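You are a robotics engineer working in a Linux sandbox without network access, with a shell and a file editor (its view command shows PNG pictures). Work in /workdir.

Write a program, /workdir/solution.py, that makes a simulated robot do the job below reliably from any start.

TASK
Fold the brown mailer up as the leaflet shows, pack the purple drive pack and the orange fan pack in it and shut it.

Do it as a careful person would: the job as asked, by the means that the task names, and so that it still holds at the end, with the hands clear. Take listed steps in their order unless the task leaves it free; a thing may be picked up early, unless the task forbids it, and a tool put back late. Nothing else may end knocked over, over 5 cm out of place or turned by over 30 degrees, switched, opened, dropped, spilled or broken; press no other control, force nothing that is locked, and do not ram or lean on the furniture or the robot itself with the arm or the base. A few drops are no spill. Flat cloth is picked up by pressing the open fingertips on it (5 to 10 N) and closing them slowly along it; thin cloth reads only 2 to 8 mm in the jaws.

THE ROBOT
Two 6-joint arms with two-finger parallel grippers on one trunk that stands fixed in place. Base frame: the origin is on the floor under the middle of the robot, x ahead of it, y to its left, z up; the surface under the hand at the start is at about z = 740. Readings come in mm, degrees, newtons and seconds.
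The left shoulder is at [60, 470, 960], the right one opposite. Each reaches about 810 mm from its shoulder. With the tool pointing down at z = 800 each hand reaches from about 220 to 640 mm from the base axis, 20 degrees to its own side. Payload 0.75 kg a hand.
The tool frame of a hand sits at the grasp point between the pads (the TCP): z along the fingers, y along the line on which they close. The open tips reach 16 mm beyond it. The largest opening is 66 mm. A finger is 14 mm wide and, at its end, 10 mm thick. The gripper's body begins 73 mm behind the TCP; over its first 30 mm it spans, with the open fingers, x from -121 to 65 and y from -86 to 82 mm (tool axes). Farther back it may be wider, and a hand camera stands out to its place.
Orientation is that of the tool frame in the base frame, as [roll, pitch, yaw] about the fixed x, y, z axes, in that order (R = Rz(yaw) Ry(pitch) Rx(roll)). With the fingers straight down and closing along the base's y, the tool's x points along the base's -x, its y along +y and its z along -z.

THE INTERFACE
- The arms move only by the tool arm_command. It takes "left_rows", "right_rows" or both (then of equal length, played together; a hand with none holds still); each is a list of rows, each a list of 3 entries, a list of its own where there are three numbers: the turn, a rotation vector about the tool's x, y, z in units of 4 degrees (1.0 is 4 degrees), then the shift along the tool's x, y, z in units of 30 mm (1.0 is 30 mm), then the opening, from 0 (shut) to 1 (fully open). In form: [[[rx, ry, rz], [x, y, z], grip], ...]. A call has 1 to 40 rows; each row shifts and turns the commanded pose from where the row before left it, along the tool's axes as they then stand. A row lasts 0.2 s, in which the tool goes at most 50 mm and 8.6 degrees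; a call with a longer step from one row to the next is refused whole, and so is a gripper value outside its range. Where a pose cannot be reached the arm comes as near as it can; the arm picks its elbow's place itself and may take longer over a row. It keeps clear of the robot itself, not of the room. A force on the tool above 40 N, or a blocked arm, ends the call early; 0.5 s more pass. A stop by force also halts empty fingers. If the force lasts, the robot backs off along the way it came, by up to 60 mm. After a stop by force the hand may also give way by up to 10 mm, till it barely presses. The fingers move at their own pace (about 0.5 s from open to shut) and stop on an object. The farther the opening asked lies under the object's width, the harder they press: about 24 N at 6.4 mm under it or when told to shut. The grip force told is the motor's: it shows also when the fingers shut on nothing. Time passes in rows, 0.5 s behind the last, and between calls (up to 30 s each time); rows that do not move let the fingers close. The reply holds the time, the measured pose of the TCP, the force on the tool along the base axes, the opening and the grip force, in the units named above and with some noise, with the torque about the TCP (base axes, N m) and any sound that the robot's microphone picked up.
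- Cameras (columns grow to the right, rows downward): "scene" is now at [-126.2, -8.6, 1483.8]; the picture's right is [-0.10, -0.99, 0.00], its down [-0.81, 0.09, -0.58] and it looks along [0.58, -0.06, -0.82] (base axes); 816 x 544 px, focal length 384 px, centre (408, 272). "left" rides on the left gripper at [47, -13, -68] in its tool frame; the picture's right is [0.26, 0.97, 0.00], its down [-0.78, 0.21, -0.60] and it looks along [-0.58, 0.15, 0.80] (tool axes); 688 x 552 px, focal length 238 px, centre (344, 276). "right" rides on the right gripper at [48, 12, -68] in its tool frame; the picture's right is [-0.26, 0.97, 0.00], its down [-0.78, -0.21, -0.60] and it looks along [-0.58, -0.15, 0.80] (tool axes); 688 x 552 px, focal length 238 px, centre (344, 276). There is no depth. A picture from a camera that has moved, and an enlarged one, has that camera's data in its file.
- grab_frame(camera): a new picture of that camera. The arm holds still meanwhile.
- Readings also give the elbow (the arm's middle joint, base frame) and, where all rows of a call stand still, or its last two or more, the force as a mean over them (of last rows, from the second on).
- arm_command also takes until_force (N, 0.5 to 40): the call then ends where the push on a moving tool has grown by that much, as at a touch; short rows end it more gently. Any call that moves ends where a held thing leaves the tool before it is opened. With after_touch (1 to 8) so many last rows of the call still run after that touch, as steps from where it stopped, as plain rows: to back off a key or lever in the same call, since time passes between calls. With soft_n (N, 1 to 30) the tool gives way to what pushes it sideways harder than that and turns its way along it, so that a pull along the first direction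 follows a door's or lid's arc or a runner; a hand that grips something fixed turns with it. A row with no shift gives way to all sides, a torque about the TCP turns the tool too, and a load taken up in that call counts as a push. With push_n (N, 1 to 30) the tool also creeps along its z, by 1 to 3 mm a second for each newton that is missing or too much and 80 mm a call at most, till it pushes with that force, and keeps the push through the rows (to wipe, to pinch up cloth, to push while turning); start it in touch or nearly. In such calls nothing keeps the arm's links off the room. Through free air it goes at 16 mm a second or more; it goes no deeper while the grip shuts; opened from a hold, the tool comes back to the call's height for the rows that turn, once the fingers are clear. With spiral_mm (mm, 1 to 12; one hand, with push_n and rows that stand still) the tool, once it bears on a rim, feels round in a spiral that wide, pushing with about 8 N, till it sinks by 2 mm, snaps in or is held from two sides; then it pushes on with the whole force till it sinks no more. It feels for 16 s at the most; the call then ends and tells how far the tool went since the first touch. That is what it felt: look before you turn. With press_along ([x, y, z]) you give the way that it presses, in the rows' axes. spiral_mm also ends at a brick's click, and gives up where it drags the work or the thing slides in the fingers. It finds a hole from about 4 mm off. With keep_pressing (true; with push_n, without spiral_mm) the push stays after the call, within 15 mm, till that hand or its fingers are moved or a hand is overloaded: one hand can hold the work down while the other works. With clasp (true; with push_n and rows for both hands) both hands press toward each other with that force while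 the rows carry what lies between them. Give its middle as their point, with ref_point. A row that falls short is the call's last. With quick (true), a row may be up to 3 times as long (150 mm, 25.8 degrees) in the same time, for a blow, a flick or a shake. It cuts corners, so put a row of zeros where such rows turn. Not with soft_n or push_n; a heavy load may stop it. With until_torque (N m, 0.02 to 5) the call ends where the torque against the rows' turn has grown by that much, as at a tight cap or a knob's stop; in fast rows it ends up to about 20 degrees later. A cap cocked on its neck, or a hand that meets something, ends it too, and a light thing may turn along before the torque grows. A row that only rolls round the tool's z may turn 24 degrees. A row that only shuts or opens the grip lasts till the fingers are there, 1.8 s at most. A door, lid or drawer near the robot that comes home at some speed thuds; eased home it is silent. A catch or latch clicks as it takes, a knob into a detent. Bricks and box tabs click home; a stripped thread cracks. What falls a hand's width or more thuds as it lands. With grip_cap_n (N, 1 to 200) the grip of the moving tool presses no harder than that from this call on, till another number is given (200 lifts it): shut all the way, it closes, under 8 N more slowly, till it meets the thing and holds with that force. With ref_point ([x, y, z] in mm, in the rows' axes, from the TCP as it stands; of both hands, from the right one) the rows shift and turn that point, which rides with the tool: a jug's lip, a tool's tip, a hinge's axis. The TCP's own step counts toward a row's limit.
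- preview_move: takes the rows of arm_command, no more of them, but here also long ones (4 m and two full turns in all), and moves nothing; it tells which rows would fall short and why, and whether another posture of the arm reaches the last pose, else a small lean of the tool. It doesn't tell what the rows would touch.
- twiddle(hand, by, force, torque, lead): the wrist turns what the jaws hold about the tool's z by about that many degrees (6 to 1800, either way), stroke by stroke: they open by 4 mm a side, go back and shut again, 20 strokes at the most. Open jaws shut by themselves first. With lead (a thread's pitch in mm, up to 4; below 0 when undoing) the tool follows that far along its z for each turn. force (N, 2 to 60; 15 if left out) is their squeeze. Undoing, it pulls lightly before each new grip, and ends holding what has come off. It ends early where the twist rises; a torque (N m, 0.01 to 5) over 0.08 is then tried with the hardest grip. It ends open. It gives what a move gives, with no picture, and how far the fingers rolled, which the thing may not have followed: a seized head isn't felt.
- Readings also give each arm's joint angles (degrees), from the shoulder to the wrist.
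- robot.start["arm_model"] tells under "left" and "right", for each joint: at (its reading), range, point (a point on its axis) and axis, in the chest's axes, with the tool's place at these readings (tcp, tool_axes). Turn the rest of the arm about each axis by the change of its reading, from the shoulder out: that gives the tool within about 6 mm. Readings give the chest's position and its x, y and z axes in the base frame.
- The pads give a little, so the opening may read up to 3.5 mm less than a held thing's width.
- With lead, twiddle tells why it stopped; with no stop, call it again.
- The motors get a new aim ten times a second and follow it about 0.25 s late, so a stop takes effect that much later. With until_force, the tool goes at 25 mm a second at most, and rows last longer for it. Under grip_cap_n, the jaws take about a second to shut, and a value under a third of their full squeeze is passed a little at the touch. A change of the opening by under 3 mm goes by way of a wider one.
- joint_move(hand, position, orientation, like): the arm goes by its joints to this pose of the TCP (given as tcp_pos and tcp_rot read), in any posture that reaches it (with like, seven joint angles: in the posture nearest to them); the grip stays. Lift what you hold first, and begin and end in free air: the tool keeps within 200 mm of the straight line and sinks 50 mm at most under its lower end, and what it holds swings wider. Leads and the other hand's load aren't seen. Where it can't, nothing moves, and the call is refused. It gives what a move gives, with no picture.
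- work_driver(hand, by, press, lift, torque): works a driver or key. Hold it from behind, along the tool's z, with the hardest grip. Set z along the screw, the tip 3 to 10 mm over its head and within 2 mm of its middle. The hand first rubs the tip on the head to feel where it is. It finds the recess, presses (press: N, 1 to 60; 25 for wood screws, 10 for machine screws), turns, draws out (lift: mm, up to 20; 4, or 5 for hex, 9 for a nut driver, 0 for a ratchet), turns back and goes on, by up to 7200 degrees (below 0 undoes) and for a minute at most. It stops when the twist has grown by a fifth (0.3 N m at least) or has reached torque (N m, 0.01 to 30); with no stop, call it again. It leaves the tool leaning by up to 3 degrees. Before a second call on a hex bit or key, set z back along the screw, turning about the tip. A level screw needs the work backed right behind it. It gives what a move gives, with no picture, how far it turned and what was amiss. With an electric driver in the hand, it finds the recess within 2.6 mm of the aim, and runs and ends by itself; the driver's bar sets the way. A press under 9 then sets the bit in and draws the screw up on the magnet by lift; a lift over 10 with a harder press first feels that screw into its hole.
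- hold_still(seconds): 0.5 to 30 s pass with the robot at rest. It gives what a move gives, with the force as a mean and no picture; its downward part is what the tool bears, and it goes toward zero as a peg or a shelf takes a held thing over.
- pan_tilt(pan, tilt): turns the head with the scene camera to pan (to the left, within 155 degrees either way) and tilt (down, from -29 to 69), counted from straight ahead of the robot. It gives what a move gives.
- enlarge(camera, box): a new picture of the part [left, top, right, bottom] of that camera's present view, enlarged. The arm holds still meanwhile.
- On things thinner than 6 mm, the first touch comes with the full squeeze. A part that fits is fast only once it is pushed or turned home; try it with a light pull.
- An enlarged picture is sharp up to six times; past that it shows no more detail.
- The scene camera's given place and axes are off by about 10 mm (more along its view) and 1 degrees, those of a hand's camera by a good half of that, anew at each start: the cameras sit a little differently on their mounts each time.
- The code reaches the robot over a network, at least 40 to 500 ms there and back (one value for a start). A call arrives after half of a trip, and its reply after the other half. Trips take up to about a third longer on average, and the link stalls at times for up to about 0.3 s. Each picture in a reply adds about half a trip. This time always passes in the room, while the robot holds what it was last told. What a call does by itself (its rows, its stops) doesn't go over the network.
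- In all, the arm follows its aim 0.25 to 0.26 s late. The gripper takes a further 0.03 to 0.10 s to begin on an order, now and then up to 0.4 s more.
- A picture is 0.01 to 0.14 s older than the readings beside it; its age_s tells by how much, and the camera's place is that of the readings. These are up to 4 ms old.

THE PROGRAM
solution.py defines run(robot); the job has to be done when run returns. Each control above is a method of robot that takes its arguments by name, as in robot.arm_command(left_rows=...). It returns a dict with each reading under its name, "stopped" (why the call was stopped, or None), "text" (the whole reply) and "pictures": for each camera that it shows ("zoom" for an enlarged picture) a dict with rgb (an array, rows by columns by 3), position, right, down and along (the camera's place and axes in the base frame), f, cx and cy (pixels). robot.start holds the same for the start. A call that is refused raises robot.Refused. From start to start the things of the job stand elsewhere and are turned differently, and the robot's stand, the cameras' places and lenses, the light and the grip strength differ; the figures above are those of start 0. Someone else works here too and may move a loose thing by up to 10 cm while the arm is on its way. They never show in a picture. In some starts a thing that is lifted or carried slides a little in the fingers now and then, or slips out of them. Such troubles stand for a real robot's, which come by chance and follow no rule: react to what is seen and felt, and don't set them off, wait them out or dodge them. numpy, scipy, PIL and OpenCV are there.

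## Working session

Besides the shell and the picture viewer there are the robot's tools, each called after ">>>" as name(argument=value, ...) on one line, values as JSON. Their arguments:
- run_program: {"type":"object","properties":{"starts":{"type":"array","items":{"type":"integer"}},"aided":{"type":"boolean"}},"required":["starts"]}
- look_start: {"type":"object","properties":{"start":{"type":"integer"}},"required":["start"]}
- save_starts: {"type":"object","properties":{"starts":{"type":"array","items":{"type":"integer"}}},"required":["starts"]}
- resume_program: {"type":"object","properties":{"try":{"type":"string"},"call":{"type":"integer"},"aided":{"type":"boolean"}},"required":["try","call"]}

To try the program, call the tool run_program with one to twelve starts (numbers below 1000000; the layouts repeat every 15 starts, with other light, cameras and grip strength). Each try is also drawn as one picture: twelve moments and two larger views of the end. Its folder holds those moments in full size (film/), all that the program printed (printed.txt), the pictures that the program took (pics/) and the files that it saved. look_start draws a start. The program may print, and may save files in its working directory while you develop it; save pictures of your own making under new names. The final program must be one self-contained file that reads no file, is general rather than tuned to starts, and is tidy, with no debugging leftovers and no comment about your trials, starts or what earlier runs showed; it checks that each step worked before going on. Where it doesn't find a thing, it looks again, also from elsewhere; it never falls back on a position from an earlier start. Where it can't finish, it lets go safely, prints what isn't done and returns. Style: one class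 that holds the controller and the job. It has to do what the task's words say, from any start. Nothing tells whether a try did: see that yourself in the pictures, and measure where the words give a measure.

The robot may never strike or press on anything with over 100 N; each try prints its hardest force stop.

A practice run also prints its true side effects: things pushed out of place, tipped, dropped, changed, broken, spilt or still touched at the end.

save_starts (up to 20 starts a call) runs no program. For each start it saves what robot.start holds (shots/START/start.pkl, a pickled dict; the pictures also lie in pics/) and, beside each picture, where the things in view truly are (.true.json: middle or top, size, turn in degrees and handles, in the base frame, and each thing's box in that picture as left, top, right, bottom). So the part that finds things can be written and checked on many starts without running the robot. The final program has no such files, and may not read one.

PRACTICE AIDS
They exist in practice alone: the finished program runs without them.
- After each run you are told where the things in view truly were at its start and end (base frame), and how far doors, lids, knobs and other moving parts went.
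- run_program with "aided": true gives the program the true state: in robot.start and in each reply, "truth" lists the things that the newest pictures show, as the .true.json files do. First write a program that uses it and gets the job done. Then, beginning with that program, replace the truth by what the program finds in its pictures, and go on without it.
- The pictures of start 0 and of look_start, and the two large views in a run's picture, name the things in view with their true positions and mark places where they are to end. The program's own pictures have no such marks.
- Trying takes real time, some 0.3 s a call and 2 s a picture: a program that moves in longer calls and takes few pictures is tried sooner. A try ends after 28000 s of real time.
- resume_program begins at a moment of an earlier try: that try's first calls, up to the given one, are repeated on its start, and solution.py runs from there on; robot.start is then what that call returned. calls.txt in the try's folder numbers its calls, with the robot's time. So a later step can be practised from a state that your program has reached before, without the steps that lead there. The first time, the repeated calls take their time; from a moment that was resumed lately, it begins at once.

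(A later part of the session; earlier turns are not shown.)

```bash
cd /workdir; cat dev/brief.sh; cat /tmp/job.py; cat runs/056_start44/log.txt | cut -c1-220 | head -150
```

```text
# brief.sh RUN : key lines of all starts of a run
for d in /workdir/runs/$1_start*; do echo "#### $(basename $d): $(grep '^==' $d/log.txt | sed 's/== //; s/ call.*//; s/fold_//; s/raise_//; s/left/L/; s/right/R/' | tr '\n' ' ')"; grep -E "!!|Traceback|Error|FAILED|scan" $d/log.txt | grep -v "heard: click" | cut -c1-${W:-140} | head -${T:-12}; done

def job(j): j.work()
#5 v0 scene 0.68/332 pose[284.8  52.6 -35.9] d[-2.2 -4.4  0.1] | base[ 8 -1  1] -0 
#6 v1 scene 0.79/304 pose[281.1  47.6 -35.8] d[-3.6 -5.1  0.1] | base[8 5 1] -0 
#8 v2 left 0.90/167 pose[290.8  42.3 -36.7] d[ 9.6 -5.3 -0.8] | base[-3  4  1] 1 
#10 v3 left 0.88/140 pose[291.1  40.9 -36.8] d[ 0.3 -1.3 -0.1] | base[-4  5  1] 1 
#12 v4 left 0.90/118 pose[289.9  41.5 -36.7] d[-1.2  0.6  0.1] | base[-2  5  1] 1 
#14 v5 left 0.82/126 pose[289.9  43.  -36.6] d[0.  1.5 0. ] | base[-1  4  1] 1 
#16 v6 left 0.90/189 pose[289.8  42.9 -36.6] d[-0.1 -0.1  0.1] | base[-1  4  1] 1 
#21 v7 right 0.92/168 pose[292.2  46.  -36.3] d[2.4 3.1 0.3] | base[-2  0  1] 0 
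#23 v8 right 0.83/158 pose[293.3  46.9 -36.1] d[1.1 0.9 0.2] | base[-2 -1  1] 0 
#25 v9 right 0.86/146 pose[291.2  46.6 -36.4] d[-2.1 -0.3 -0.3] | base[0 0 1] 0 
#27 v10 right 0.89/131 pose[290.6  46.4 -36.5] d[-0.6 -0.2 -0.1] | base[0 1 1] 1 
#29 v11 right 0.89/176 pose[290.5  46.2 -36.5] d[-0.  -0.2  0. ] | base[0 1 1] 1 
#34 v12 spot scene orange [ 269.3 -300.4   78.3] err [-2.7 -0.4] -0.7 box[ 191.  -289.3] z8.0 tilt0
#36 v13 spot scene purple [487.  271.5 153.7] err [ 1.  -3.5] 0.7 box[ 21.  300.2] z8.0 tilt0
== lay_out call 37 t=93
#39 v14 spot scene orange [ 269.2 -300.3   78.1] err [-2.8 -0.3] -0.9 box[ 191.  -289.3] z8.0 tilt0
#41 v15 spot scene purple [487.  271.5 153.7] err [ 1.  -3.5] 0.7 box[ 21.  300.2] z8.0 tilt0
   plan [290.5  46.2 -36.5] [286.3  20.6 -18.3] [342.  -5.   0.] edge 222.0
#44 v16 left 0.73/106 pose[290.7  46.4 -36.5] d[0.2 0.2 0. ] | base[0 1 1] 0 
#45 l[ 72 115   4] e[ 1.4 -0.3  1.9] F[1 0 1] w0.0 | base[1 1 1] 0
#46 l[ 72 115   3] e[ 1.8 -0.5  3.4] F[-2  1  8] w0.0 | base[1 0 1] 0
#49 v17 right 0.84/73 pose[290.7  45.3 -36.5] d[-0.  -1.1 -0.1] | base[1 1 1] 1 
#50 r[  72 -115    4] e[-1.3 -0.7  0.3] F[ 0 -1  1] w0.2 H[2 0 3][-2 1 10] | 
#51 r[  72 -115    2] e[-1.1 -0.4  1.8] F[ 1 -3 12] w0.2 | 
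#53 l[ 59 126   3] e[ 2.2 -2.9  3.3] F[-3 -2 14] w0.0 r[197 -59   2] e[-5.   0.8  2.2] F[-4 -3 10] w0.2 | base[65 -5  1] 33
#54 l[ 71 116   3] e[ 0.1 -3.5  3.3] F[ 1 -2 13] w0.0 r[  72 -115    2] e[-3.3  3.8  2. ] F[-4  1 15] w0.2 | base[-2  8  1] -4
#61 v18 scene 0.93/332 pose[339.9   0.3  -3.7] d[-2.1  5.3 -3.7] | base[1 2 1] 1 
#63 v19 spot scene orange [ 269.9 -300.3   78.3] err [-2.1 -0.3] -0.7 box[ -48.6 -304. ] z8.0 tilt0
#65 v20 spot scene purple [486.6 271.5 153.7] err [ 0.6 -3.5] 0.7 box[128.3 283.4] z8.0 tilt0
   plan [339.9   0.3  -3.7] [339.9   0.3  -3.7] [339.9   0.3  -3.7] edge 222.0
#66 v21 spot scene orange None 
#66 v22 spot scene purple [486.6 271.5 153.9] err [ 0.6 -3.5] 0.9 box[128.3 283.4] z8.0 tilt0
== raise_front_right call 66 t=155
#69 v23 left 0.53/117 NOFIT pose[339.9   0.3  -3.7] d[0. 0. 0.] | base[1 2 1] 1 
#70 v24 scene 0.93/267 pose[339.8   0.3  -3.7] d[-0.1  0.  -0. ] | base[1 2 1] 1 
#70 v25 left 0.53/117 NOFIT pose[339.8   0.3  -3.7] d[0. 0. 0.] | base[1 2 1] 1 
#71 l[40  5  8] e[ 1.2 -1.9  2.8] F[-1 -3  5] w0.0 | base[1 1 1] 1
#72 l[40  5  7] e[ 1.2 -1.6  4.1] F[ 2 -2 17] w0.0 | 
#75 v26 right 0.82/27 pose[340.    0.1  -3.6] d[ 0.2 -0.2  0.1] | base[1 1 1] 1 
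#76 r[-119  -30    6] e[1.4 1.1 0.6] F[ 0 -1 -1] w0.2 H[ 1 -2 4][ 2 -2 18] | 
   !! 77 right hand out of reach, approached as far as the arm can: row 2 (row 2: the arm would meet the robot's body; short by 3.0 mm and 0.0 degrees)
#77 r[-119  -30    4] e[1.2 0.7 2.1] F[1 3 7] w0.2 | 
   !! 78 right hand out of reach, approached as far as the arm can: row 1 (row 1: the arm would meet the robot's body; short by 7.0 mm and 0.0 degrees)
#78 r[-113  -30    6] e[-4.8  0.7 -0.1] F[2 2 8] w0.2 | 
   !! 79 right hand out of reach, approached as far as the arm can: row 1 (row 1: the arm would meet the robot's body; short by 6.0 mm and 1.0 degrees)
#79 r[-113  -30    6] e[-4.8  0.7 -0.1] F[1 1 9] w0.2 | 
#80 r[-87 -30  44] e[-20.4  -7.6 -18.3] F[ 0  1 -2] w0.2 | 
#81 r[-59 -30  42] e[-22.3  -7.3 -16.3] F[0 1 1] w0.2 | 
#82 r[-21 -30  18] e[-25.7  -5.2 -13.3] F[-5 -6  6] w0.2 | 
#84 r[-73 -30  40] e[-22.3  -8.3 -19.9] F[ 1  1 -1] w0.2 | 
#91 v27 scene 0.65/378 NOFIT pose[340.    0.1  -3.6] d[0. 0. 0.] | base[1 1 1] 1 | EST F=86 Lfe=-12 Rfe=-12
   scan front 86 -> 0
#91 v28 scene 0.93/333 pose[339.8   0.1  -3.3] d[-0.2 -0.   0.3] | base[1 1 1] 0 | EST Rfe=-4
#92 v29 spot scene orange None 
#92 v30 spot scene purple [486.7 271.7 154. ] err [ 0.7 -3.3] 1.0 box[129.9 282.9] z8.0 tilt0
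== raise_front_right+ call 92 t=248
#95 v31 left 0.53/122 NOFIT pose[339.8   0.1  -3.3] d[0. 0. 0.] | base[1 1 1] 0 | EST Rfe=-4
#96 v32 scene 0.94/272 pose[339.8   0.1  -3.3] d[-0. -0. -0.] | base[1 1 1] 0 
#96 v33 left 0.53/121 NOFIT pose[339.8   0.1  -3.3] d[0. 0. 0.] | base[1 1 1] 0 
#97 l[40  5  8] e[ 3.1 -2.8  3.3] F[0 0 0] w0.0 | 
#98 l[40  5  7] e[ 2.2 -1.7  4.1] F[ 2 -2 18] w0.0 | base[0 1 1] 0
#101 v34 right 0.83/26 pose[339.7  -0.1  -3.5] d[-0.1 -0.2 -0.1] | base[0 1 1] 0 
#102 r[-119  -30    6] e[1.3 1.  2.1] F[-1 -2  0] w0.2 | 
   !! 103 right hand out of reach, approached as far as the arm can: row 3 (row 3: the arm would meet the robot's body; short by 4.0 mm and 0.0 degrees)
#103 r[-119  -30    4] e[1.8 0.5 1.5] F[-1 -5 14] w0.2 | base[0 2 1] 0
   !! 104 right hand out of reach, approached as far as the arm can: row 1 (row 1: the arm would meet the robot's body; short by 10.0 mm and 1.0 degrees)
#104 r[-113  -30    6] e[-4.2  0.6 -0. ] F[-1 -5 16] w0.2 | 
   !! 105 right hand out of reach, approached as far as the arm can: row 1 (row 1: the arm would meet the robot's body; short by 6.0 mm and 1.0 degrees)
#105 r[-113  -30    6] e[-4.1  0.6 -0. ] F[-2 -6 17] w0.2 | 
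#106 r[-87 -30  44] e[-16.5  -4.1 -18. ] F[0 2 0] w0.2 | 
#107 r[-59 -30  42] e[-19.3  -2.3 -16.5] F[ 0 -2  0] w0.2 | 
#108 r[-21 -30  18] e[-22.2  -1.6 -13.2] F[-3 -4  3] w0.2 | 
#110 r[-73 -30  40] e[-17.9  -2.2 -18.7] F[ 1  3 -1] w0.2 | 
#117 v35 scene 0.65/382 NOFIT pose[339.7  -0.1  -3.5] d[0. 0. 0.] | base[-1  3  1] 0 | EST F=86 Lfe=-12 Rfe=-12
   scan front 86 -> 0
#117 v36 scene 0.93/333 pose[337.8   2.   -3.3] d[-1.8  2.   0.1] | base[1 1 1] 0 | EST Rfe=-4
#118 v37 spot scene orange None 
#118 v38 spot scene purple [486.9 271.6 154.3] err [ 0.9 -3.4] 1.3 box[132.  281.2] z8.0 tilt0
== raise_front_right++ call 118 t=339
#121 v39 left 0.54/125 NOFIT pose[337.8   2.   -3.3] d[0. 0. 0.] | base[1 1 1] 0 | EST Rfe=-4
#122 v40 scene 0.94/273 pose[337.9   2.   -3.3] d[ 0.  0. -0.] | base[1 1 1] 0 
#122 v41 left 0.54/125 NOFIT pose[337.9   2.   -3.3] d[0. 0. 0.] | base[1 1 1] 0 
#123 l[40  5  8] e[ 2.3 -2.7  2.9] F[ 2 -1  0] w0.0 | base[1 0 1] 0
#124 l[40  5  7] e[ 1.6 -1.9  4.1] F[ 1  0 16] w0.0 | base[0 1 1] 0
#127 v42 right 0.81/28 pose[337.7   1.9  -3.5] d[-0.1 -0.1 -0.1] | base[0 1 1] 0 
#128 r[-119  -30    6] e[1.2 1.4 1. ] F[-1  0  0] w0.2 | 
#129 r[-119  -30    4] e[1.4 1.  1.5] F[-1 -2  9] w0.2 | 
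#130 r[-113  -30    6] e[2.1 0.  0.2] F[-11  -2   5] w0.2 | base[1 1 1] 0
#131 r[-113  -30    6] e[2.4 0.3 0.3] F[-9 -3  0] w0.2 | 
#132 r[-87 -30  44] e[-1.8  1.5  3.2] F[-4 -3  2] w0.2 | base[2 2 1] 0 F=53
#133 r[-59 -30  42] e[2.6 2.4 6.2] F[-1 -4  0] w0.2 | base[2 2 1] 0 F=24
#134 r[-21 -30  18] e[2.7 4.2 6.4] F[ 0 -1  0] w0.2 | base[2 2 1] 0
#136 r[-73 -30  40] e[1.5 1.  1.2] F[ 0  1 -1] w0.2 | base[1 2 1] 0
#142 v43 scene 0.65/369 NOFIT pose[337.7   1.9  -3.5] d[0. 0. 0.] | base[0 3 1] 0 | EST F=86 Lfe=-12 Rfe=-12
   scan front 86 -> 24
#142 v44 scene 0.89/331 pose[337.8   3.5  -3.5] d[ 0.1  1.6 -0.1] | base[0 2 1] 1 
#143 v45 spot scene orange None 
#143 v46 spot scene purple [487.  271.6 154.4] err [ 1.  -3.4] 1.4 box[131.2 280.1] z8.0 tilt0
== raise_front_right+++ call 143 t=432
#146 v47 left 0.49/113 NOFIT pose[337.8   3.5  -3.5] d[0. 0. 0.] | base[0 2 1] 1 
#147 v48 scene 0.89/268 pose[337.8   3.5  -3.5] d[-0. -0. -0.] | base[0 2 1] 1 
#147 v49 left 0.48/112 NOFIT pose[337.8   3.5  -3.5] d[0. 0. 0.] | base[0 2 1] 1 
#148 l[40  5  8] e[ 2.9 -1.7  3.1] F[1 0 0] w0.0 | base[0 1 1] 1
#149 l[40  5  7] e[ 2.5 -1.5  3.8] F[ 3 -3 18] w0.0 | 
#152 v50 right 0.79/25 pose[338.    3.4  -3.6] d[ 0.3 -0.1 -0. ] | base[0 1 1] 1 
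#153 r[-119  -30    6] e[0.2 1.2 2.3] F[ 0 -2 -1] w0.2 | 
   !! 154 right hand out of reach, approached as far as the arm can: row 3 (row 3: the arm would meet the robot's body; short by 3.0 mm and 0.0 degrees)
#154 r[-119  -30    4] e[0.1 0.2 1.9] F[ 1 -1 11] w0.2 | 
   !! 155 right hand out of reach, approached as far as the arm can: row 1 (row 1: the arm would meet the robot's body; short by 9.0 mm and 1.0 degrees)
#155 r[-113  -30    6] e[-5.8  0.2 -0.1] F[ 0 -1 13] w0.2 | 
   !! 156 right hand out of reach, approached as far as the arm can: row 1 (row 1: the arm would meet the robot's body; short by 5.0 mm and 1.0 degrees)
#156 r[-113  -30    6] e[-5.8  0.2 -0.1] F[ 1 -1 13] w0.2 | 
#157 r[-87 -30  44] e[-22.   -6.5 -19.4] F[-2 -2  0] w0.2 | 
   !! stop 158 stopped in row 8 (left hand): the force on the tool passed its limit at 40 N (the readings are from after the stop); the commanded pose is now the mea
   !! Failed: 158 a hand was stopped (stopped in row 8 (left hand): the force on the tool passed its limit at 40 N (the readings are from after the stop); the commanded pose is now the measured one)
#158 r[-105  -34   23] e[0. 0. 0.] F[1 3 0] w0.2 | base[5 2 1] 1
#159 l[44 18 31] e[ 3.2 -3.3  9.8] F[0 0 0] w0.0 | 
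#160 l[43 72 90] e[ 2.3 -2.8  9.2] F[ 1 -1 -1] w0.0 | 
#161 r[-106  -36   48] e[0.5 2.3 5.6] F[1 3 0] w0.2 | 
#162 r[-108  -44  128] e[0.3 1.5 6.8] F[1 3 1] w0.2 | 
#168 v51 scene 0.90/330 pose[342.5   4.3  -3.4] d[4.5 0.8 0.1] | base[0 1 1] 0 | EST F=20
#169 v52 spot scene orange None 
#169 v53 spot scene purple [487.  271.6 154.2] err [ 1.  -3.4] 1.2 box[127.1 278.8] z8.0 tilt0
== raise_front_right++++ call 169 t=502
#172 v54 left 0.46/108 NOFIT pose[342.5   4.3  -3.4] d[0. 0. 0.] | base[0 1 1] 0 | EST F=20
#173 v55 scene 0.89/269 pose[342.4   4.2  -3.4] d[-0. -0. -0.] | base[1 1 1] 0 
#173 v56 left 0.46/108 NOFIT pose[342.4   4.2  -3.4] d[0. 0. 0.] | base[1 1 1] 0 
#174 l[40  5  8] e[ 2.4 -1.5  2.9] F[ 1 -1  0] w0.0 | 
#175 l[40  5  7] e[ 1.3 -1.1  4. ] F[ 1 -2 17] w0.0 | 
#178 v57 right 0.82/23 pose[342.8   4.1  -3.4] d[ 0.4 -0.1  0.1] | base[0 1 1] 0 
#179 r[-119  -30    6] e[-0.2 -1.3  0.8] F[-1 -1  2] w0.2 | 
   !! 180 right hand out of reach, approached as far as the arm can: row 3 (row 3: the arm would meet the robot's body; short by 4.0 mm and 0.0 degrees)
#180 r[-119  -30    4] e[-0.1 -1.2  2.1] F[-3 -8 15] w0.2 | 
#181 r[-113  -30    6] e[-3.4 -0.  -0.2] F[-17 -11  19] w0.2 | 
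#182 r[-113  -30    6] e[-2.5  0.7 -0.2] F[-14 -10  11] w0.2 | 
#183 r[-87 -30  44] e[-2.2 -1.3 -9.1] F[-2  1 -1] w0.2 | base[0 1 2] 0 tilt1 F=54
#184 r[-59 -30  42] e[-3.5  3.2 -3.2] F[-2  2  0] w0.2 | base[0 1 1] 0 F=85
#185 r[-21 -30  18] e[-6.5  3.   0.9] F[-6 -5  7] w0.2 | base[0 2 1] 0 F=150 Lfe=-27 Rfe=-27
#187 r[-73 -30  40] e[-0.3 -1.4 -7.7] F[-1  0 -1] w0.2 | base[1 2 1] 0 F=90 Lfe=-16 Rfe=-16
#193 v58 scene 0.93/372 pose[343.3   4.1  -3.2] d[ 0.5 -0.1  0.2] | base[1 1 1] 0 
#194 v59 spot scene orange None 
#194 v60 spot scene purple [487.  271.8 154.3] err [ 1.  -3.2] 1.3 box[127.4 278.4] z8.0 tilt0
== raise_back_left call 194 t=594
#197 v61 right 0.68/118 NOFIT pose[343.3   4.1  -3.2] d[0. 0. 0.] | base[1 1 1] 0 
#198 v62 scene 0.93/343 pose[343.4   4.1  -3.2] d[0. 0. 0.] | base[1 1 1] 0 
#198 v63 right 0.68/118 pose[343.6   3.9  -3.1] d[ 0.2 -0.2  0. ] | base[0 1 1] 0 
#199 r[155 -50   8] e[1.6 2.4 0.1] F[-1 -1  0] w0.2 | base[-1  1  1] 0
#200 r[155 -50   7] e[1.  1.  0.8] F[-1 -1 15] w0.2 | base[-1  0  1] 0
#203 v64 left 0.80/59 pose[343.8   4.4  -3.5] d[ 0.2  0.5 -0.4] | base[-1  0  1] 1 
#204 l[155 150   6] e[ 1.1 -0.8  3.2] F[-2  1  4] w0.0 H[1 1 1][ 0 -1 17] | 
```

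```bash
cd /workdir; cat src/a_head.py src/b_kin.py src/c_model.py src/f_move.py
```

```text
"""Fold a roll-end mailer from its flat blank, pack two packs in it and shut it.

Places are in the mailer's frame unless said otherwise: the origin lies on the table under the middle of its
floor, u points to the lid, v to the left and z up. A hand's place is that of its fingertips. Units: mm, degrees, N.
"""
import re
from contextlib import suppress

import cv2
import numpy as np
from scipy.optimize import least_squares
from scipy.spatial.transform import Rotation

HANDS = ('left', 'right')
SIDE = {'left': 1, 'right': -1}
OTHER = {'left': 'right', 'right': 'left'}
TABLE = 740.0
TIP = 16.0
WRIST = 199.8
JAWS = 66.0
U, V, Z = np.eye(3)
CELL = 3.0
BENCH_X, BENCH_Y = np.arange(150, 780, CELL), np.arange(-540, 540, CELL)
PACKS = {'orange': (50.0, 50.0, 17.0), 'purple': (105.0, 38.0, 16.0)}
STOWED = {'orange': -55.0, 'purple': 28.5}

# Joints from the shoulder out: limits, and how far the motors' aim must lead for weight, friction and each N m.
# The second rows count for each metre that the wrist stands out from the shoulder.
LOW = np.array([-174, -103, 3, -174, -104, -174.0])
HIGH = np.array([174, 69, 177, 174, 125, 174.0])
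SAG = np.array([[0, 0, -0.38, 0, 0, 0], [0, -2.9, 0, 0, 0, 0]])
FRICTION = np.array([[0.18, 0.47, 0.45, 0.2, 0.28, 0.22], [0, 1.3, 0, 0, 0, 0]])
GIVE = np.array([0.2, 0.28, 0.23, 1.1, 0.5, 1.1])

# Where each unknown lies in the estimator's state.
POSE, FOLDS, HEAD = slice(0, 3), slice(3, 19), slice(19, 25)
OFFSET = {'left': slice(25, 31), 'right': slice(31, 37)}
PLAY = {'left': slice(37, 43), 'right': slice(43, 49)}
MOUNT = {'left': slice(49, 55), 'right': slice(55, 61)}


def vec(*values):
    return np.array(values, float)


def sin(a):
    return np.sin(np.radians(a))


def cos(a):
    return np.cos(np.radians(a))


def turn(axis, angle=None):
    """Rotation about an axis, or by a rotation vector."""
    return Rotation.from_rotvec(np.multiply(axis, 1.0 if angle is None else angle), degrees=True).as_matrix()


def rotvec(rotation):
    return Rotation.from_matrix(rotation).as_rotvec(degrees=True)


def down(azimuth, tilt, roll=0):
    """Fingers down, their tips swung toward the azimuth; at roll 0 they close level, with the camera below."""
    return turn(Z, azimuth) @ turn(V, 180 - tilt) @ turn(Z, roll)


def across(hand, lean, tilt):
    """Fingers down and closing along v, with the hand leaning out to its side and tilted toward the robot."""
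    return turn(U, -SIDE[hand] * lean) @ down(0, tilt, 180)


def blank():
    """The panels as they lie flat: parent, the way that each points, and its outline from hinge end to hinge end."""
    def both(half):
        return half + [(u, -v) for u, v in half[::-1]]

    panels = {
        'floor': (None, U, both([(-48.5, 95.7), (48.5, 95.7)])),
        'front': ('floor', -U, both([(-48.5, 93.5), (-104.3, 93.5), (-104.3, 11), (-96.5, 7.8), (-93.3, 0.1)])),
        'back': ('floor', U, both([(48.5, 93.5), (104.4, 93.5)])),
        'lid': ('back', U, both([(104.4, 87.5), (199.1, 87.5)])),
        'tuck': ('lid', U, both([(199.1, 83), (229, 83), (237.3, 81.4), (244.2, 76.8), (248.7, 69.8), (250.3, 61.5)]))}
    ear = [(50.3, 93.5), (50.3, 133.8), (54, 137.3), (86, 137.3), (101, 112.2), (102.8, 93.5)]
    for hand, s in SIDE.items():
        for name, parent, outline in (
                ('front ear', 'front', [(-u, v) for u, v in ear]),
                ('back ear', 'back', ear),
                ('outer', 'floor', [(-49.1, 95.7), (-49.1, 151.7), (49.1, 151.7), (49.1, 95.7)]),
                ('top', hand + ' outer', [(-46.2, 151.7), (-46, 156.4), (46, 156.4), (46.2, 151.7)]),
                ('inner', hand + ' top', [(-46, 156.4), (-43.1, 210.4), (-10, 210.4), (-8.5, 212.3), (8.5, 212.3),
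                                          (10, 210.4), (43.1, 210.4), (46, 156.4)]),
                ('wing', 'lid', [(106, 87.5), (109, 98.5), (116, 110), (127, 121.3), (146, 134.4), (177.5, 134.4),
                                 (194, 87.5)])):
            panels[f'{hand} {name}'] = (parent, s * V, [(u, s * v) for u, v in outline])
    return panels


class Failed(Exception):
    """A step that did not work."""


class MailerJob:
    """Sees, moves and does the job."""

    def __init__(self, robot):
        self.robot = robot
        self.reading = dict(robot.start)
        self.random = np.random.default_rng(0)
        self.sent, self.aim, self.load, self.grip, self.packs = {}, {}, {}, {}, {}
        self.held, self.trim = dict.fromkeys(HANDS), dict.fromkeys(HANDS, 0.0)
        self.holder, self.clicks, self.effort = None, 0, 0
        self.build_model()
        self.start_estimate()
        self.take_readings()
        for hand in HANDS:
            self.grip[hand] = min(self.reading[hand + '_gripper_width'], JAWS)

    # ---------------------------------------------------------------- arm geometry

    @staticmethod
    def forward(hand, q):
        """TCP, tool axes, and a point and an axis of each joint, in the base frame."""
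        s = SIDE[hand]
        p, R, points, axes = vec(60, 470 * s, 960), np.eye(3), [], []
        for axis, angle, link in ((-s * Z, q[0], (0, 0, 0)), (V, q[1], (59.55, 0, 300)), (V, q[2] - 90, (300, 0, 0)),
                                  (-s * U, q[3], (0, 0, 0)), (V, q[4], (0, 0, 0)), (-s * U, q[5], (WRIST, 0, 0))):
            points.append(p)
            axes.append(R @ axis)
            R = R @ turn(axis, angle)
            p = p + R @ link
        return p, np.c_[-R[:, 2], R[:, 1], R[:, 0]], np.array(points), np.array(axes)

    @staticmethod
    def inverse(hand, p, R):
        """Joint angles for a pose of the TCP, or None beyond the reach."""
        s = SIDE[hand]
        w = p - WRIST * R[:, 2] - (60, 470 * s, 960)
        d, upper, fore = np.linalg.norm(w), np.hypot(59.55, 300), 300
        if d >= upper + fore:
            return None
        waist, rise, a, b = np.degrees([np.arctan2(w[1], w[0]), np.arcsin(w[2] / d),
                                        np.arccos((upper ** 2 + d * d - fore ** 2) / (2 * upper * d)),
                                        np.arccos((fore ** 2 + d * d - upper ** 2) / (2 * fore * d))])
        shoulder = 90 - rise - a - np.degrees(np.arctan2(59.55, 300))
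        wrist = (turn(Z, waist) @ turn(V, b - rise)).T @ np.c_[R[:, 2], R[:, 1], -R[:, 0]]
        e = Rotation.from_matrix(wrist).as_euler('XYX', degrees=True)
        return vec(-s * waist, shoulder, b - rise + 90 - shoulder, -s * e[0], e[1], -s * e[2])

    def read_pose(self, hand):
        return vec(*self.reading[hand + '_tcp_pos']), Rotation.from_euler('xyz', self.reading[hand + '_tcp_rot'], degrees=True).as_matrix()

    def joints(self, hand):
        return self.inverse(hand, *self.read_pose(hand))

    # ---------------------------------------------------------------- the mailer's model

    def build_model(self):
        """Hinges, convex outlines, and points along all edges and creases."""
        self.panels = blank()
        self.names = list(self.panels)
        self.hinges, self.hulls, rows = [], [], []
        self.carries = np.eye(len(self.names), dtype=bool)
        outlines = [np.float32(panel[2]) for panel in self.panels.values()]
        for k, (parent, way, _) in enumerate(self.panels.values()):
            line = outlines[k]
            self.hinges.append((vec(*line[0], 1), np.cross(way, Z)))
            if parent:
                self.carries[:, k] |= self.carries[:, self.names.index(parent)]
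            hull = cv2.convexHull(line)[:, 0].astype(float)
            along = np.roll(hull, -1, 0) - hull
            normals = np.c_[along[:, 1], -along[:, 0]] / np.linalg.norm(along, axis=1)[:, None]
            self.hulls.append((normals, (normals * hull).sum(1)))
            sense = np.sign(cv2.contourArea(line, oriented=True))
            for i, (a, b) in enumerate(zip(line, np.roll(line, -1, 0))):
                length = np.linalg.norm(b - a)
                tangent = sense * (b - a) / length
                n = int(length / 4)
                for point in a + np.outer((np.arange(n) + 0.5) / max(n, 1), b - a):
                    crease = i == len(line) - 1
                    shared = any(cv2.pointPolygonTest(o, point.tolist(), True) > -0.3
                                 for j, o in enumerate(outlines) if j != k)
                    if parent and (crease or not shared):
                        rows.append((k, crease, *point, 1, *tangent, 0))
        rows = np.array(rows, float)
        self.owner, self.crease = rows[:, 0].astype(int), rows[:, 1] > 0
        self.flat, self.tangents = rows[:, 2:5], rows[:, 5:8]
        grid = np.mgrid[-105:255:10, -215:216:10, 1:2].reshape(3, -1).T
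        owner, index = np.nonzero([(grid[:, :2] @ normals.T <= limits).all(1) for normals, limits in self.hulls])
        self.skin = np.r_[self.owner[::2], owner], np.r_[self.flat[::2], grid[index]]

    def index(self, name):
        return 2 + self.names.index(name)

    def angle(self, name):
        return self.x[self.index(name)]

    def placed(self, x):
        """Rotation and shift that take each panel from the flat blank to the base frame."""
        Rs, ts = [turn(Z, x[2])], [vec(x[0], x[1], TABLE)]
        for k in range(1, len(self.names)):
            j = self.names.index(self.panels[self.names[k]][0])
            point, axis = self.hinges[k]
            R = turn(axis, x[2 + k])
            Rs.append(Rs[j] @ R)
            ts.append(ts[j] + Rs[j] @ (point - R @ point))
        return np.array(Rs), np.array(ts)

    def hits(self, Rs, ts, eye, points):
        """For each ray from the eye and each panel: how far beyond the ray's point it is met, or inf."""
        result = np.full((len(points), len(Rs)), np.inf)
        reach = np.linalg.norm(points - eye, axis=1)
        for k, (normals, limits) in enumerate(self.hulls):
            origin, rays = Rs[k].T @ (eye - ts[k]), (points - eye) @ Rs[k]
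            share = (1 - origin[2]) / (rays[:, 2] + 1e-12)
            inside = ((origin[:2] + share[:, None] * rays[:, :2]) @ normals.T <= limits + 0.7).all(1) & (share > 0)
            result[inside, k] = ((share - 1) * reach)[inside]
        return result

    def panel(self, name, folds):
        """A panel's rotation and shift in the mailer's frame, with some folds at given angles."""
        x = self.x.copy()
        x[POSE] = 0
        for fold, angle in folds.items():
            x[self.index(fold)] = angle
        Rs, ts = self.placed(x)
        k = self.names.index(name)
        return Rs[k], ts[k] - TABLE * Z

    # ---------------------------------------------------------------- moving

    def call(self, name, **arguments):
        try:
            reply = getattr(self.robot, name)(**arguments)
        except self.robot.Refused as refusal:
            raise Failed(f'{name} was refused ({refusal})') from refusal
        self.reading.update(reply)
        self.clicks += 'click' in reply['text']
        return reply

    def take_readings(self):
        """Both hands aim at where they stand, as they do after a stop."""
        for hand in HANDS:
            self.sent[hand], self.aim[hand], self.load[hand] = self.read_pose(hand), self.joints(hand), np.zeros(3)

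    def led(self, hand, q, sliding, push):
        """Where the motors must aim to bring the soft joints to q against weight, friction and a push."""
        p, R, points, axes = self.forward(hand, q)
        stretch = vec(1, np.linalg.norm((points[4] - points[0])[:2]) / 1000)
        torques = np.cross(axes, p + TIP * R[:, 2] - points) @ push / 1000
        return q + self.trim[hand] + stretch @ SAG + stretch @ FRICTION * sliding + GIVE * torques

    def settle(self, hand):
        """A move by the joints on the spot: after it the commanded pose is known exactly."""
        q = self.led(hand, self.aim[hand], 0, self.load[hand])
        p, R = self.sent[hand] = self.forward(hand, q)[:2]
        self.call('joint_move', hand=hand, position=list(p), like=list(np.insert(q, 2, 0)),
                  orientation=list(Rotation.from_matrix(R).as_euler('xyz', degrees=True)))

    def frame(self):
        return vec(*self.x[:2], TABLE), turn(Z, self.x[2])

    def error(self, hand):
        return self.x[OFFSET[hand]] + self.x[PLAY[hand]]

    def pose_at(self, hand, q):
        """The fingertips' true place and axes at these joint readings."""
        origin, axes = self.frame()
        p, R = self.forward(hand, q + self.error(hand))[:2]
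        return (p + TIP * R[:, 2] - origin) @ axes, axes.T @ R

    def tip(self, hand):
        return self.pose_at(hand, self.joints(hand))[0]

    def aimed(self, hand):
        return self.pose_at(hand, self.aim[hand])

    def lag(self, hand):
        """How far the fingertips are off their aim."""
        return self.tip(hand) - self.aimed(hand)[0]

    def solve(self, hand, p, R, near=None):
        """The joint readings that put the fingertips there, or None.

        On a way on from the joints near, the hand may lean or roll a little off where the arm's range ends.
        """
        origin, axes = self.frame()
        p, R = origin + axes @ p, axes @ R
        if near is not None:
            arm = p - (WRIST + TIP) * R[:, 2] - (60, 470 * SIDE[hand], 960)
            length = np.linalg.norm(arm)
            short = np.clip(length - 606 * cos(max(12 - np.degrees(arm[2] / length), 9)), 0, 35)
            R = turn(np.cross(R[:, 2], arm / length), np.degrees(short / (WRIST + TIP))) @ R
        q = self.inverse(hand, p - TIP * R[:, 2], R)
        if q is None:
            return None
        q -= self.error(hand)
        if near is not None:
            roll = near[5] + (q[5] - near[5] + 180) % 360 - 180
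            q[5] = roll - np.clip(roll - np.clip(roll, LOW[5], HIGH[5]), -10, 10)
        return q if (q >= LOW - 1e-6).all() and (q <= HIGH + 1e-6).all() else None

    @staticmethod
    def body(hand, grip):
        """The hand as boxes in its tool frame: lower and upper corners."""
        y, w = -13 * SIDE[hand], grip / 2
        boxes = [(-22, 27, -80, 80, -98, -73), (-42, 18, -23, 23, -135, -95), (-121, -70, -22, 22, -138, -95),
                 (-75, -40, -22, 22, -135, -112), (25, 64, y - 13, y + 13, -92, -68), (-30, 30, -30, 30, -230, -135)]
        for x, y, low, high in ((8, 11, -2, 16), (14, 16, -20, -2), (21, 22, -38, -20), (28, 27, -73, -38)):
            boxes += [(-x, x, w, w + y, low, high), (-x, x, -w - y, -w, low, high)]
        return vec(*boxes)[:, ::2], vec(*boxes)[:, 1::2]

    def body_points(self, hand, grip):
        low, high = self.body(hand, grip)
        grid = np.mgrid[0:1:3j, 0:1:7j, 0:1:3j].reshape(3, -1).T
        return (low[:, None] + grid * (high - low)[:, None]).reshape(-1, 3)

    def clearance(self, joints, grips):
        """The gap between the two hands."""
        poses = {hand: self.forward(hand, joints[hand] + self.error(hand))[:2] for hand in HANDS}
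        gap = np.inf
        if np.linalg.norm(poses['left'][0] - poses['right'][0]) < 400:
            for hand, other in OTHER.items():
                points = self.body_points(hand, grips[hand]) @ poses[hand][1].T + poses[hand][0]
                points = (points - poses[other][0]) @ poses[other][1]
                low, high = self.body(other, grips[other])
                outside = np.maximum(0, np.maximum(low[:, None] - points, points - high[:, None]))
                gap = min(gap, np.linalg.norm(outside, axis=2).min())
        return gap

    def move(self, paths, pace=20.0, least=1):
        """Takes each hand through its list of (place, axes, opening, push); what is None or left out stays."""
        axes = self.frame()[1]
        now = {hand: [*self.aimed(hand), self.grip[hand], self.load[hand] @ axes] for hand in paths}
        tracks = {hand: [] for hand in paths}
        for k in range(max(map(len, paths.values()))):
            goals, count = {}, least
            for hand, path in paths.items():
                given = (*path[min(k, len(path) - 1)], None, None, None)
                goals[hand] = [old if new is None else np.array(new, float) for old, new in zip(now[hand], given)]
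                count = max(count, np.linalg.norm(goals[hand][0] - now[hand][0]) / pace,
                            np.linalg.norm(rotvec(now[hand][1].T @ goals[hand][1])) / min(6.5, 2 + pace / 2))
            count = int(np.ceil(count))
            for hand, (p, R, grip, push) in goals.items():
                p0, R0, grip0, push0 = now[hand]
                for t in np.arange(1, count + 1) / count:
                    near = tracks[hand][-1][0] if tracks[hand] else self.aim[hand]
                    q = self.solve(hand, p0 + t * (p - p0), R0 @ turn(t * rotvec(R0.T @ R)), near)
                    if q is None:
                        raise Failed(f'the {hand} hand cannot reach {np.round(p)}')
                    tracks[hand].append((q, grip0 + t * (grip - grip0), axes @ (push0 + t * (push - push0))))
            now = goals
        self.play(tracks)

    def go(self, hand, *path, pace=20.0, least=1):
        self.move({hand: path}, pace, least)

    def play(self, tracks):
        """Sends tracks of (joints, opening, push)."""
        steps = len(next(iter(tracks.values())))
        gap = self.clearance(self.aim, self.grip)
        for k in range(steps):
            joints = {**self.aim, **{hand: track[k][0] for hand, track in tracks.items()}}
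            if self.clearance(joints, {**self.grip, **{hand: track[k][1] for hand, track in tracks.items()}}) < min(2, gap):
                raise Failed('the hands would meet')
        rows = {hand + '_rows': [] for hand in tracks}
        for hand, track in tracks.items():
            trailing = self.joints(hand)
            for k, (q, grip, push) in enumerate(track + 3 * track[-1:]):
                sliding = np.clip((q - trailing) / 0.02, -1, 1) * (k < steps + 2)
                trailing = trailing + 0.4 * (q - trailing)
                p, R = self.forward(hand, self.led(hand, q, sliding, push))[:2]
                p0, R0 = self.sent[hand]
                spin, shift = rotvec(R0.T @ R), (p - p0) @ R0
                spin *= 8.5 / max(np.linalg.norm(spin), 8.5)
                shift *= 49 / max(np.linalg.norm(shift), 49)
                rows[hand + '_rows'].append([list(spin / 4), list(shift / 30), float(np.clip(grip / JAWS, 0, 1))])
                self.sent[hand] = p0 + R0 @ shift, R0 @ turn(spin)
            self.aim[hand], self.grip[hand], self.load[hand] = track[-1]
        for k in range(0, steps + 3, 40):
            stopped = self.call('arm_command', **{name: part[k:k + 40] for name, part in rows.items()})['stopped']
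            if stopped:
                idle = {hand: (self.aim[hand], self.load[hand]) for hand in HANDS if hand not in tracks}
                self.take_readings()
                row = re.search(r'row (\d+).*left the tool', stopped)
                if not row:
                    raise Failed(f'a hand was stopped ({stopped})')
                for hand in HANDS:
                    self.aim[hand], self.load[hand] = idle.get(hand, (self.aim[hand], self.load[hand]))
                    self.settle(hand)
                return self.play({hand: track[min(k + int(row[1]), steps - 1):] for hand, track in tracks.items()})

    def squeeze(self, hand, opening, rows=2):
        """Moves the fingers alone, which no sudden giving of the card can stop."""
        self.grip[hand] = opening
        self.call('arm_command', **{hand + '_rows': rows * [[[0, 0, 0], [0, 0, 0], opening / JAWS]]})

    def pinch(self, hand):
        self.squeeze(hand, 0, 3)
        if self.reading[hand + '_gripper_width'] < 0.4:
            raise Failed(f'the {hand} fingers missed the card')

    def let_up(self, hand):
        """Takes the push off before the fingertips move, so that they drag nothing along."""
        self.go(hand, (None, None, None, 2 * Z), (self.aimed(hand)[0] + 6 * Z, None, None, 0 * Z), least=3)
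        self.doubt(POSE, (3, 3, 1))

    def room(self, hand, q, grip):
        """The gap between a hand, with what it holds, and the mailer."""
        Rs, ts = self.placed(self.x)
        p, R = self.forward(hand, q + self.error(hand))[:2]
        points = (np.einsum('nij,nj->ni', Rs[self.skin[0]], self.skin[1]) + ts[self.skin[0]] - p) @ R
        low, high = self.body(hand, grip)
        if self.held[hand]:
            half = vec(*PACKS[self.held[hand]]) * (0.5, 0.5, 1)
            low, high = np.vstack([low, TIP * Z - half]), np.vstack([high, TIP * Z + half])
        return np.linalg.norm(np.maximum(0, np.maximum(low[:, None] - points, points - high[:, None])), axis=2).min()

    def route(self, hand, places, first, last):
        """Joints along straight lines through places, as the wrist turns by its joints from first to last; or None."""
        lengths = np.cumsum(np.r_[0, np.linalg.norm(np.diff(places, axis=0), axis=1) + 1])
        count = int(max(np.abs(last - first).sum() / 9, np.abs(last - first).max() / 6, lengths[-1] / 30)) + 2
        route = []
        for t in np.arange(1, count + 1) / count:
            q = first + t * (last - first)
            place = vec(*[np.interp(t * lengths[-1], lengths, k) for k in np.transpose(places)])
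            straight = self.solve(hand, place, self.pose_at(hand, q)[1], q)
            if straight is None and len(places) > 2:
                return None
            route.append(q if straight is None else straight)
        return route

    def travel(self, hand, p, R, grip=None, over=120):
        """Up to a height, across by a way that is clear of the mailer, and down to a pose."""
        if self.load[hand].any():
            self.let_up(hand)
        p, (p0, R0) = vec(*p), self.aimed(hand)
        grip = self.grip[hand] if grip is None else grip
        first, last = (place + max(0, over - place[2]) * Z for place in (p0, p))
        ends = self.solve(hand, first, R0, self.aim[hand]), self.solve(hand, last, R, np.zeros(6))
        if ends[0] is None or ends[1] is None:
            raise Failed(f'the {hand} hand cannot reach {np.round(p)}')
        wanted, best = min(20, *(self.room(hand, q, grip) - 2 for q in ends)), (-1, None)
        for detour in ((), [(-20, 230, 130)], [(-20, 150, 200)], [(-50, 100, 130), (0, 280, 130)], [(-20, 60, 240)], [(140, 260, 150)]):
            detour = sorted((vec(*place) * (1, SIDE[hand], 1) for place in detour), key=lambda place: np.linalg.norm(place - first))
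            route = self.route(hand, [first, *detour, last], *ends)
            gap = min(self.room(hand, q, max(grip, self.grip[hand])) for q in route) if route else -1
            best = max(best, (gap, route), key=lambda option: option[0])
            if gap >= wanted:
                break
        if best[0] < min(wanted, 4):
            raise Failed(f'the {hand} hand has no clear way to {np.round(p)}')
        if p0[2] < over:
            self.go(hand, (first,), pace=30)
        self.play({hand: [(q, grip, np.zeros(3)) for q in best[1]]})
        if np.linalg.norm(self.lag(hand)) > 8:
            self.settle(hand)
        self.learn_trim(hand)
        if p[2] < over:
            self.go(hand, (p,), pace=25)
            self.learn_trim(hand)

    def learn_trim(self, hand):
        """In free air, what the joints fall short of their aim is led by from now on."""
        self.trim[hand] = np.clip(self.trim[hand] + 0.4 * np.clip(self.aim[hand] - self.joints(hand), -0.6, 0.6), -1.5, 1.5)

    def park(self, hand, over=120):
        """Out of the head camera's way, beside the work."""
        origin, axes = self.frame()
        place = (vec(330, 390 * SIDE[hand], 980) - origin) @ axes
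        if np.linalg.norm(self.aimed(hand)[0] - place) > 20:
            self.travel(hand, place, axes.T @ down(0, 0), over=over)

    def let_go(self):
        """From wherever a step has ended: frees the card, draws each hand back along its fingers and parks it."""
        hands = sorted(HANDS, key=lambda hand: hand == self.holder)
        self.holder = None
        self.doubt(FOLDS, 2 * self.slack[FOLDS])
        for hand in hands:
            with suppress(Failed):
                if self.load[hand].any():
                    self.go(hand, (None, None, None, 0 * Z), least=3)
                width = self.reading[hand + '_gripper_width']
                if width > 0.4 and not self.held[hand]:
                    self.go(hand, (None, None, min(width + 40, JAWS)), least=4)
                p, R = self.aimed(hand)
                if p[2] < 220:
                    self.go(hand, (p - 20 * R[:, 2] + 5 * Z,), pace=5)
                    self.go(hand, (p - 100 * R[:, 2] + 5 * Z,), pace=12)
        for hand in hands:
            with suppress(Failed):
                self.settle(hand)
                self.park(hand)
```

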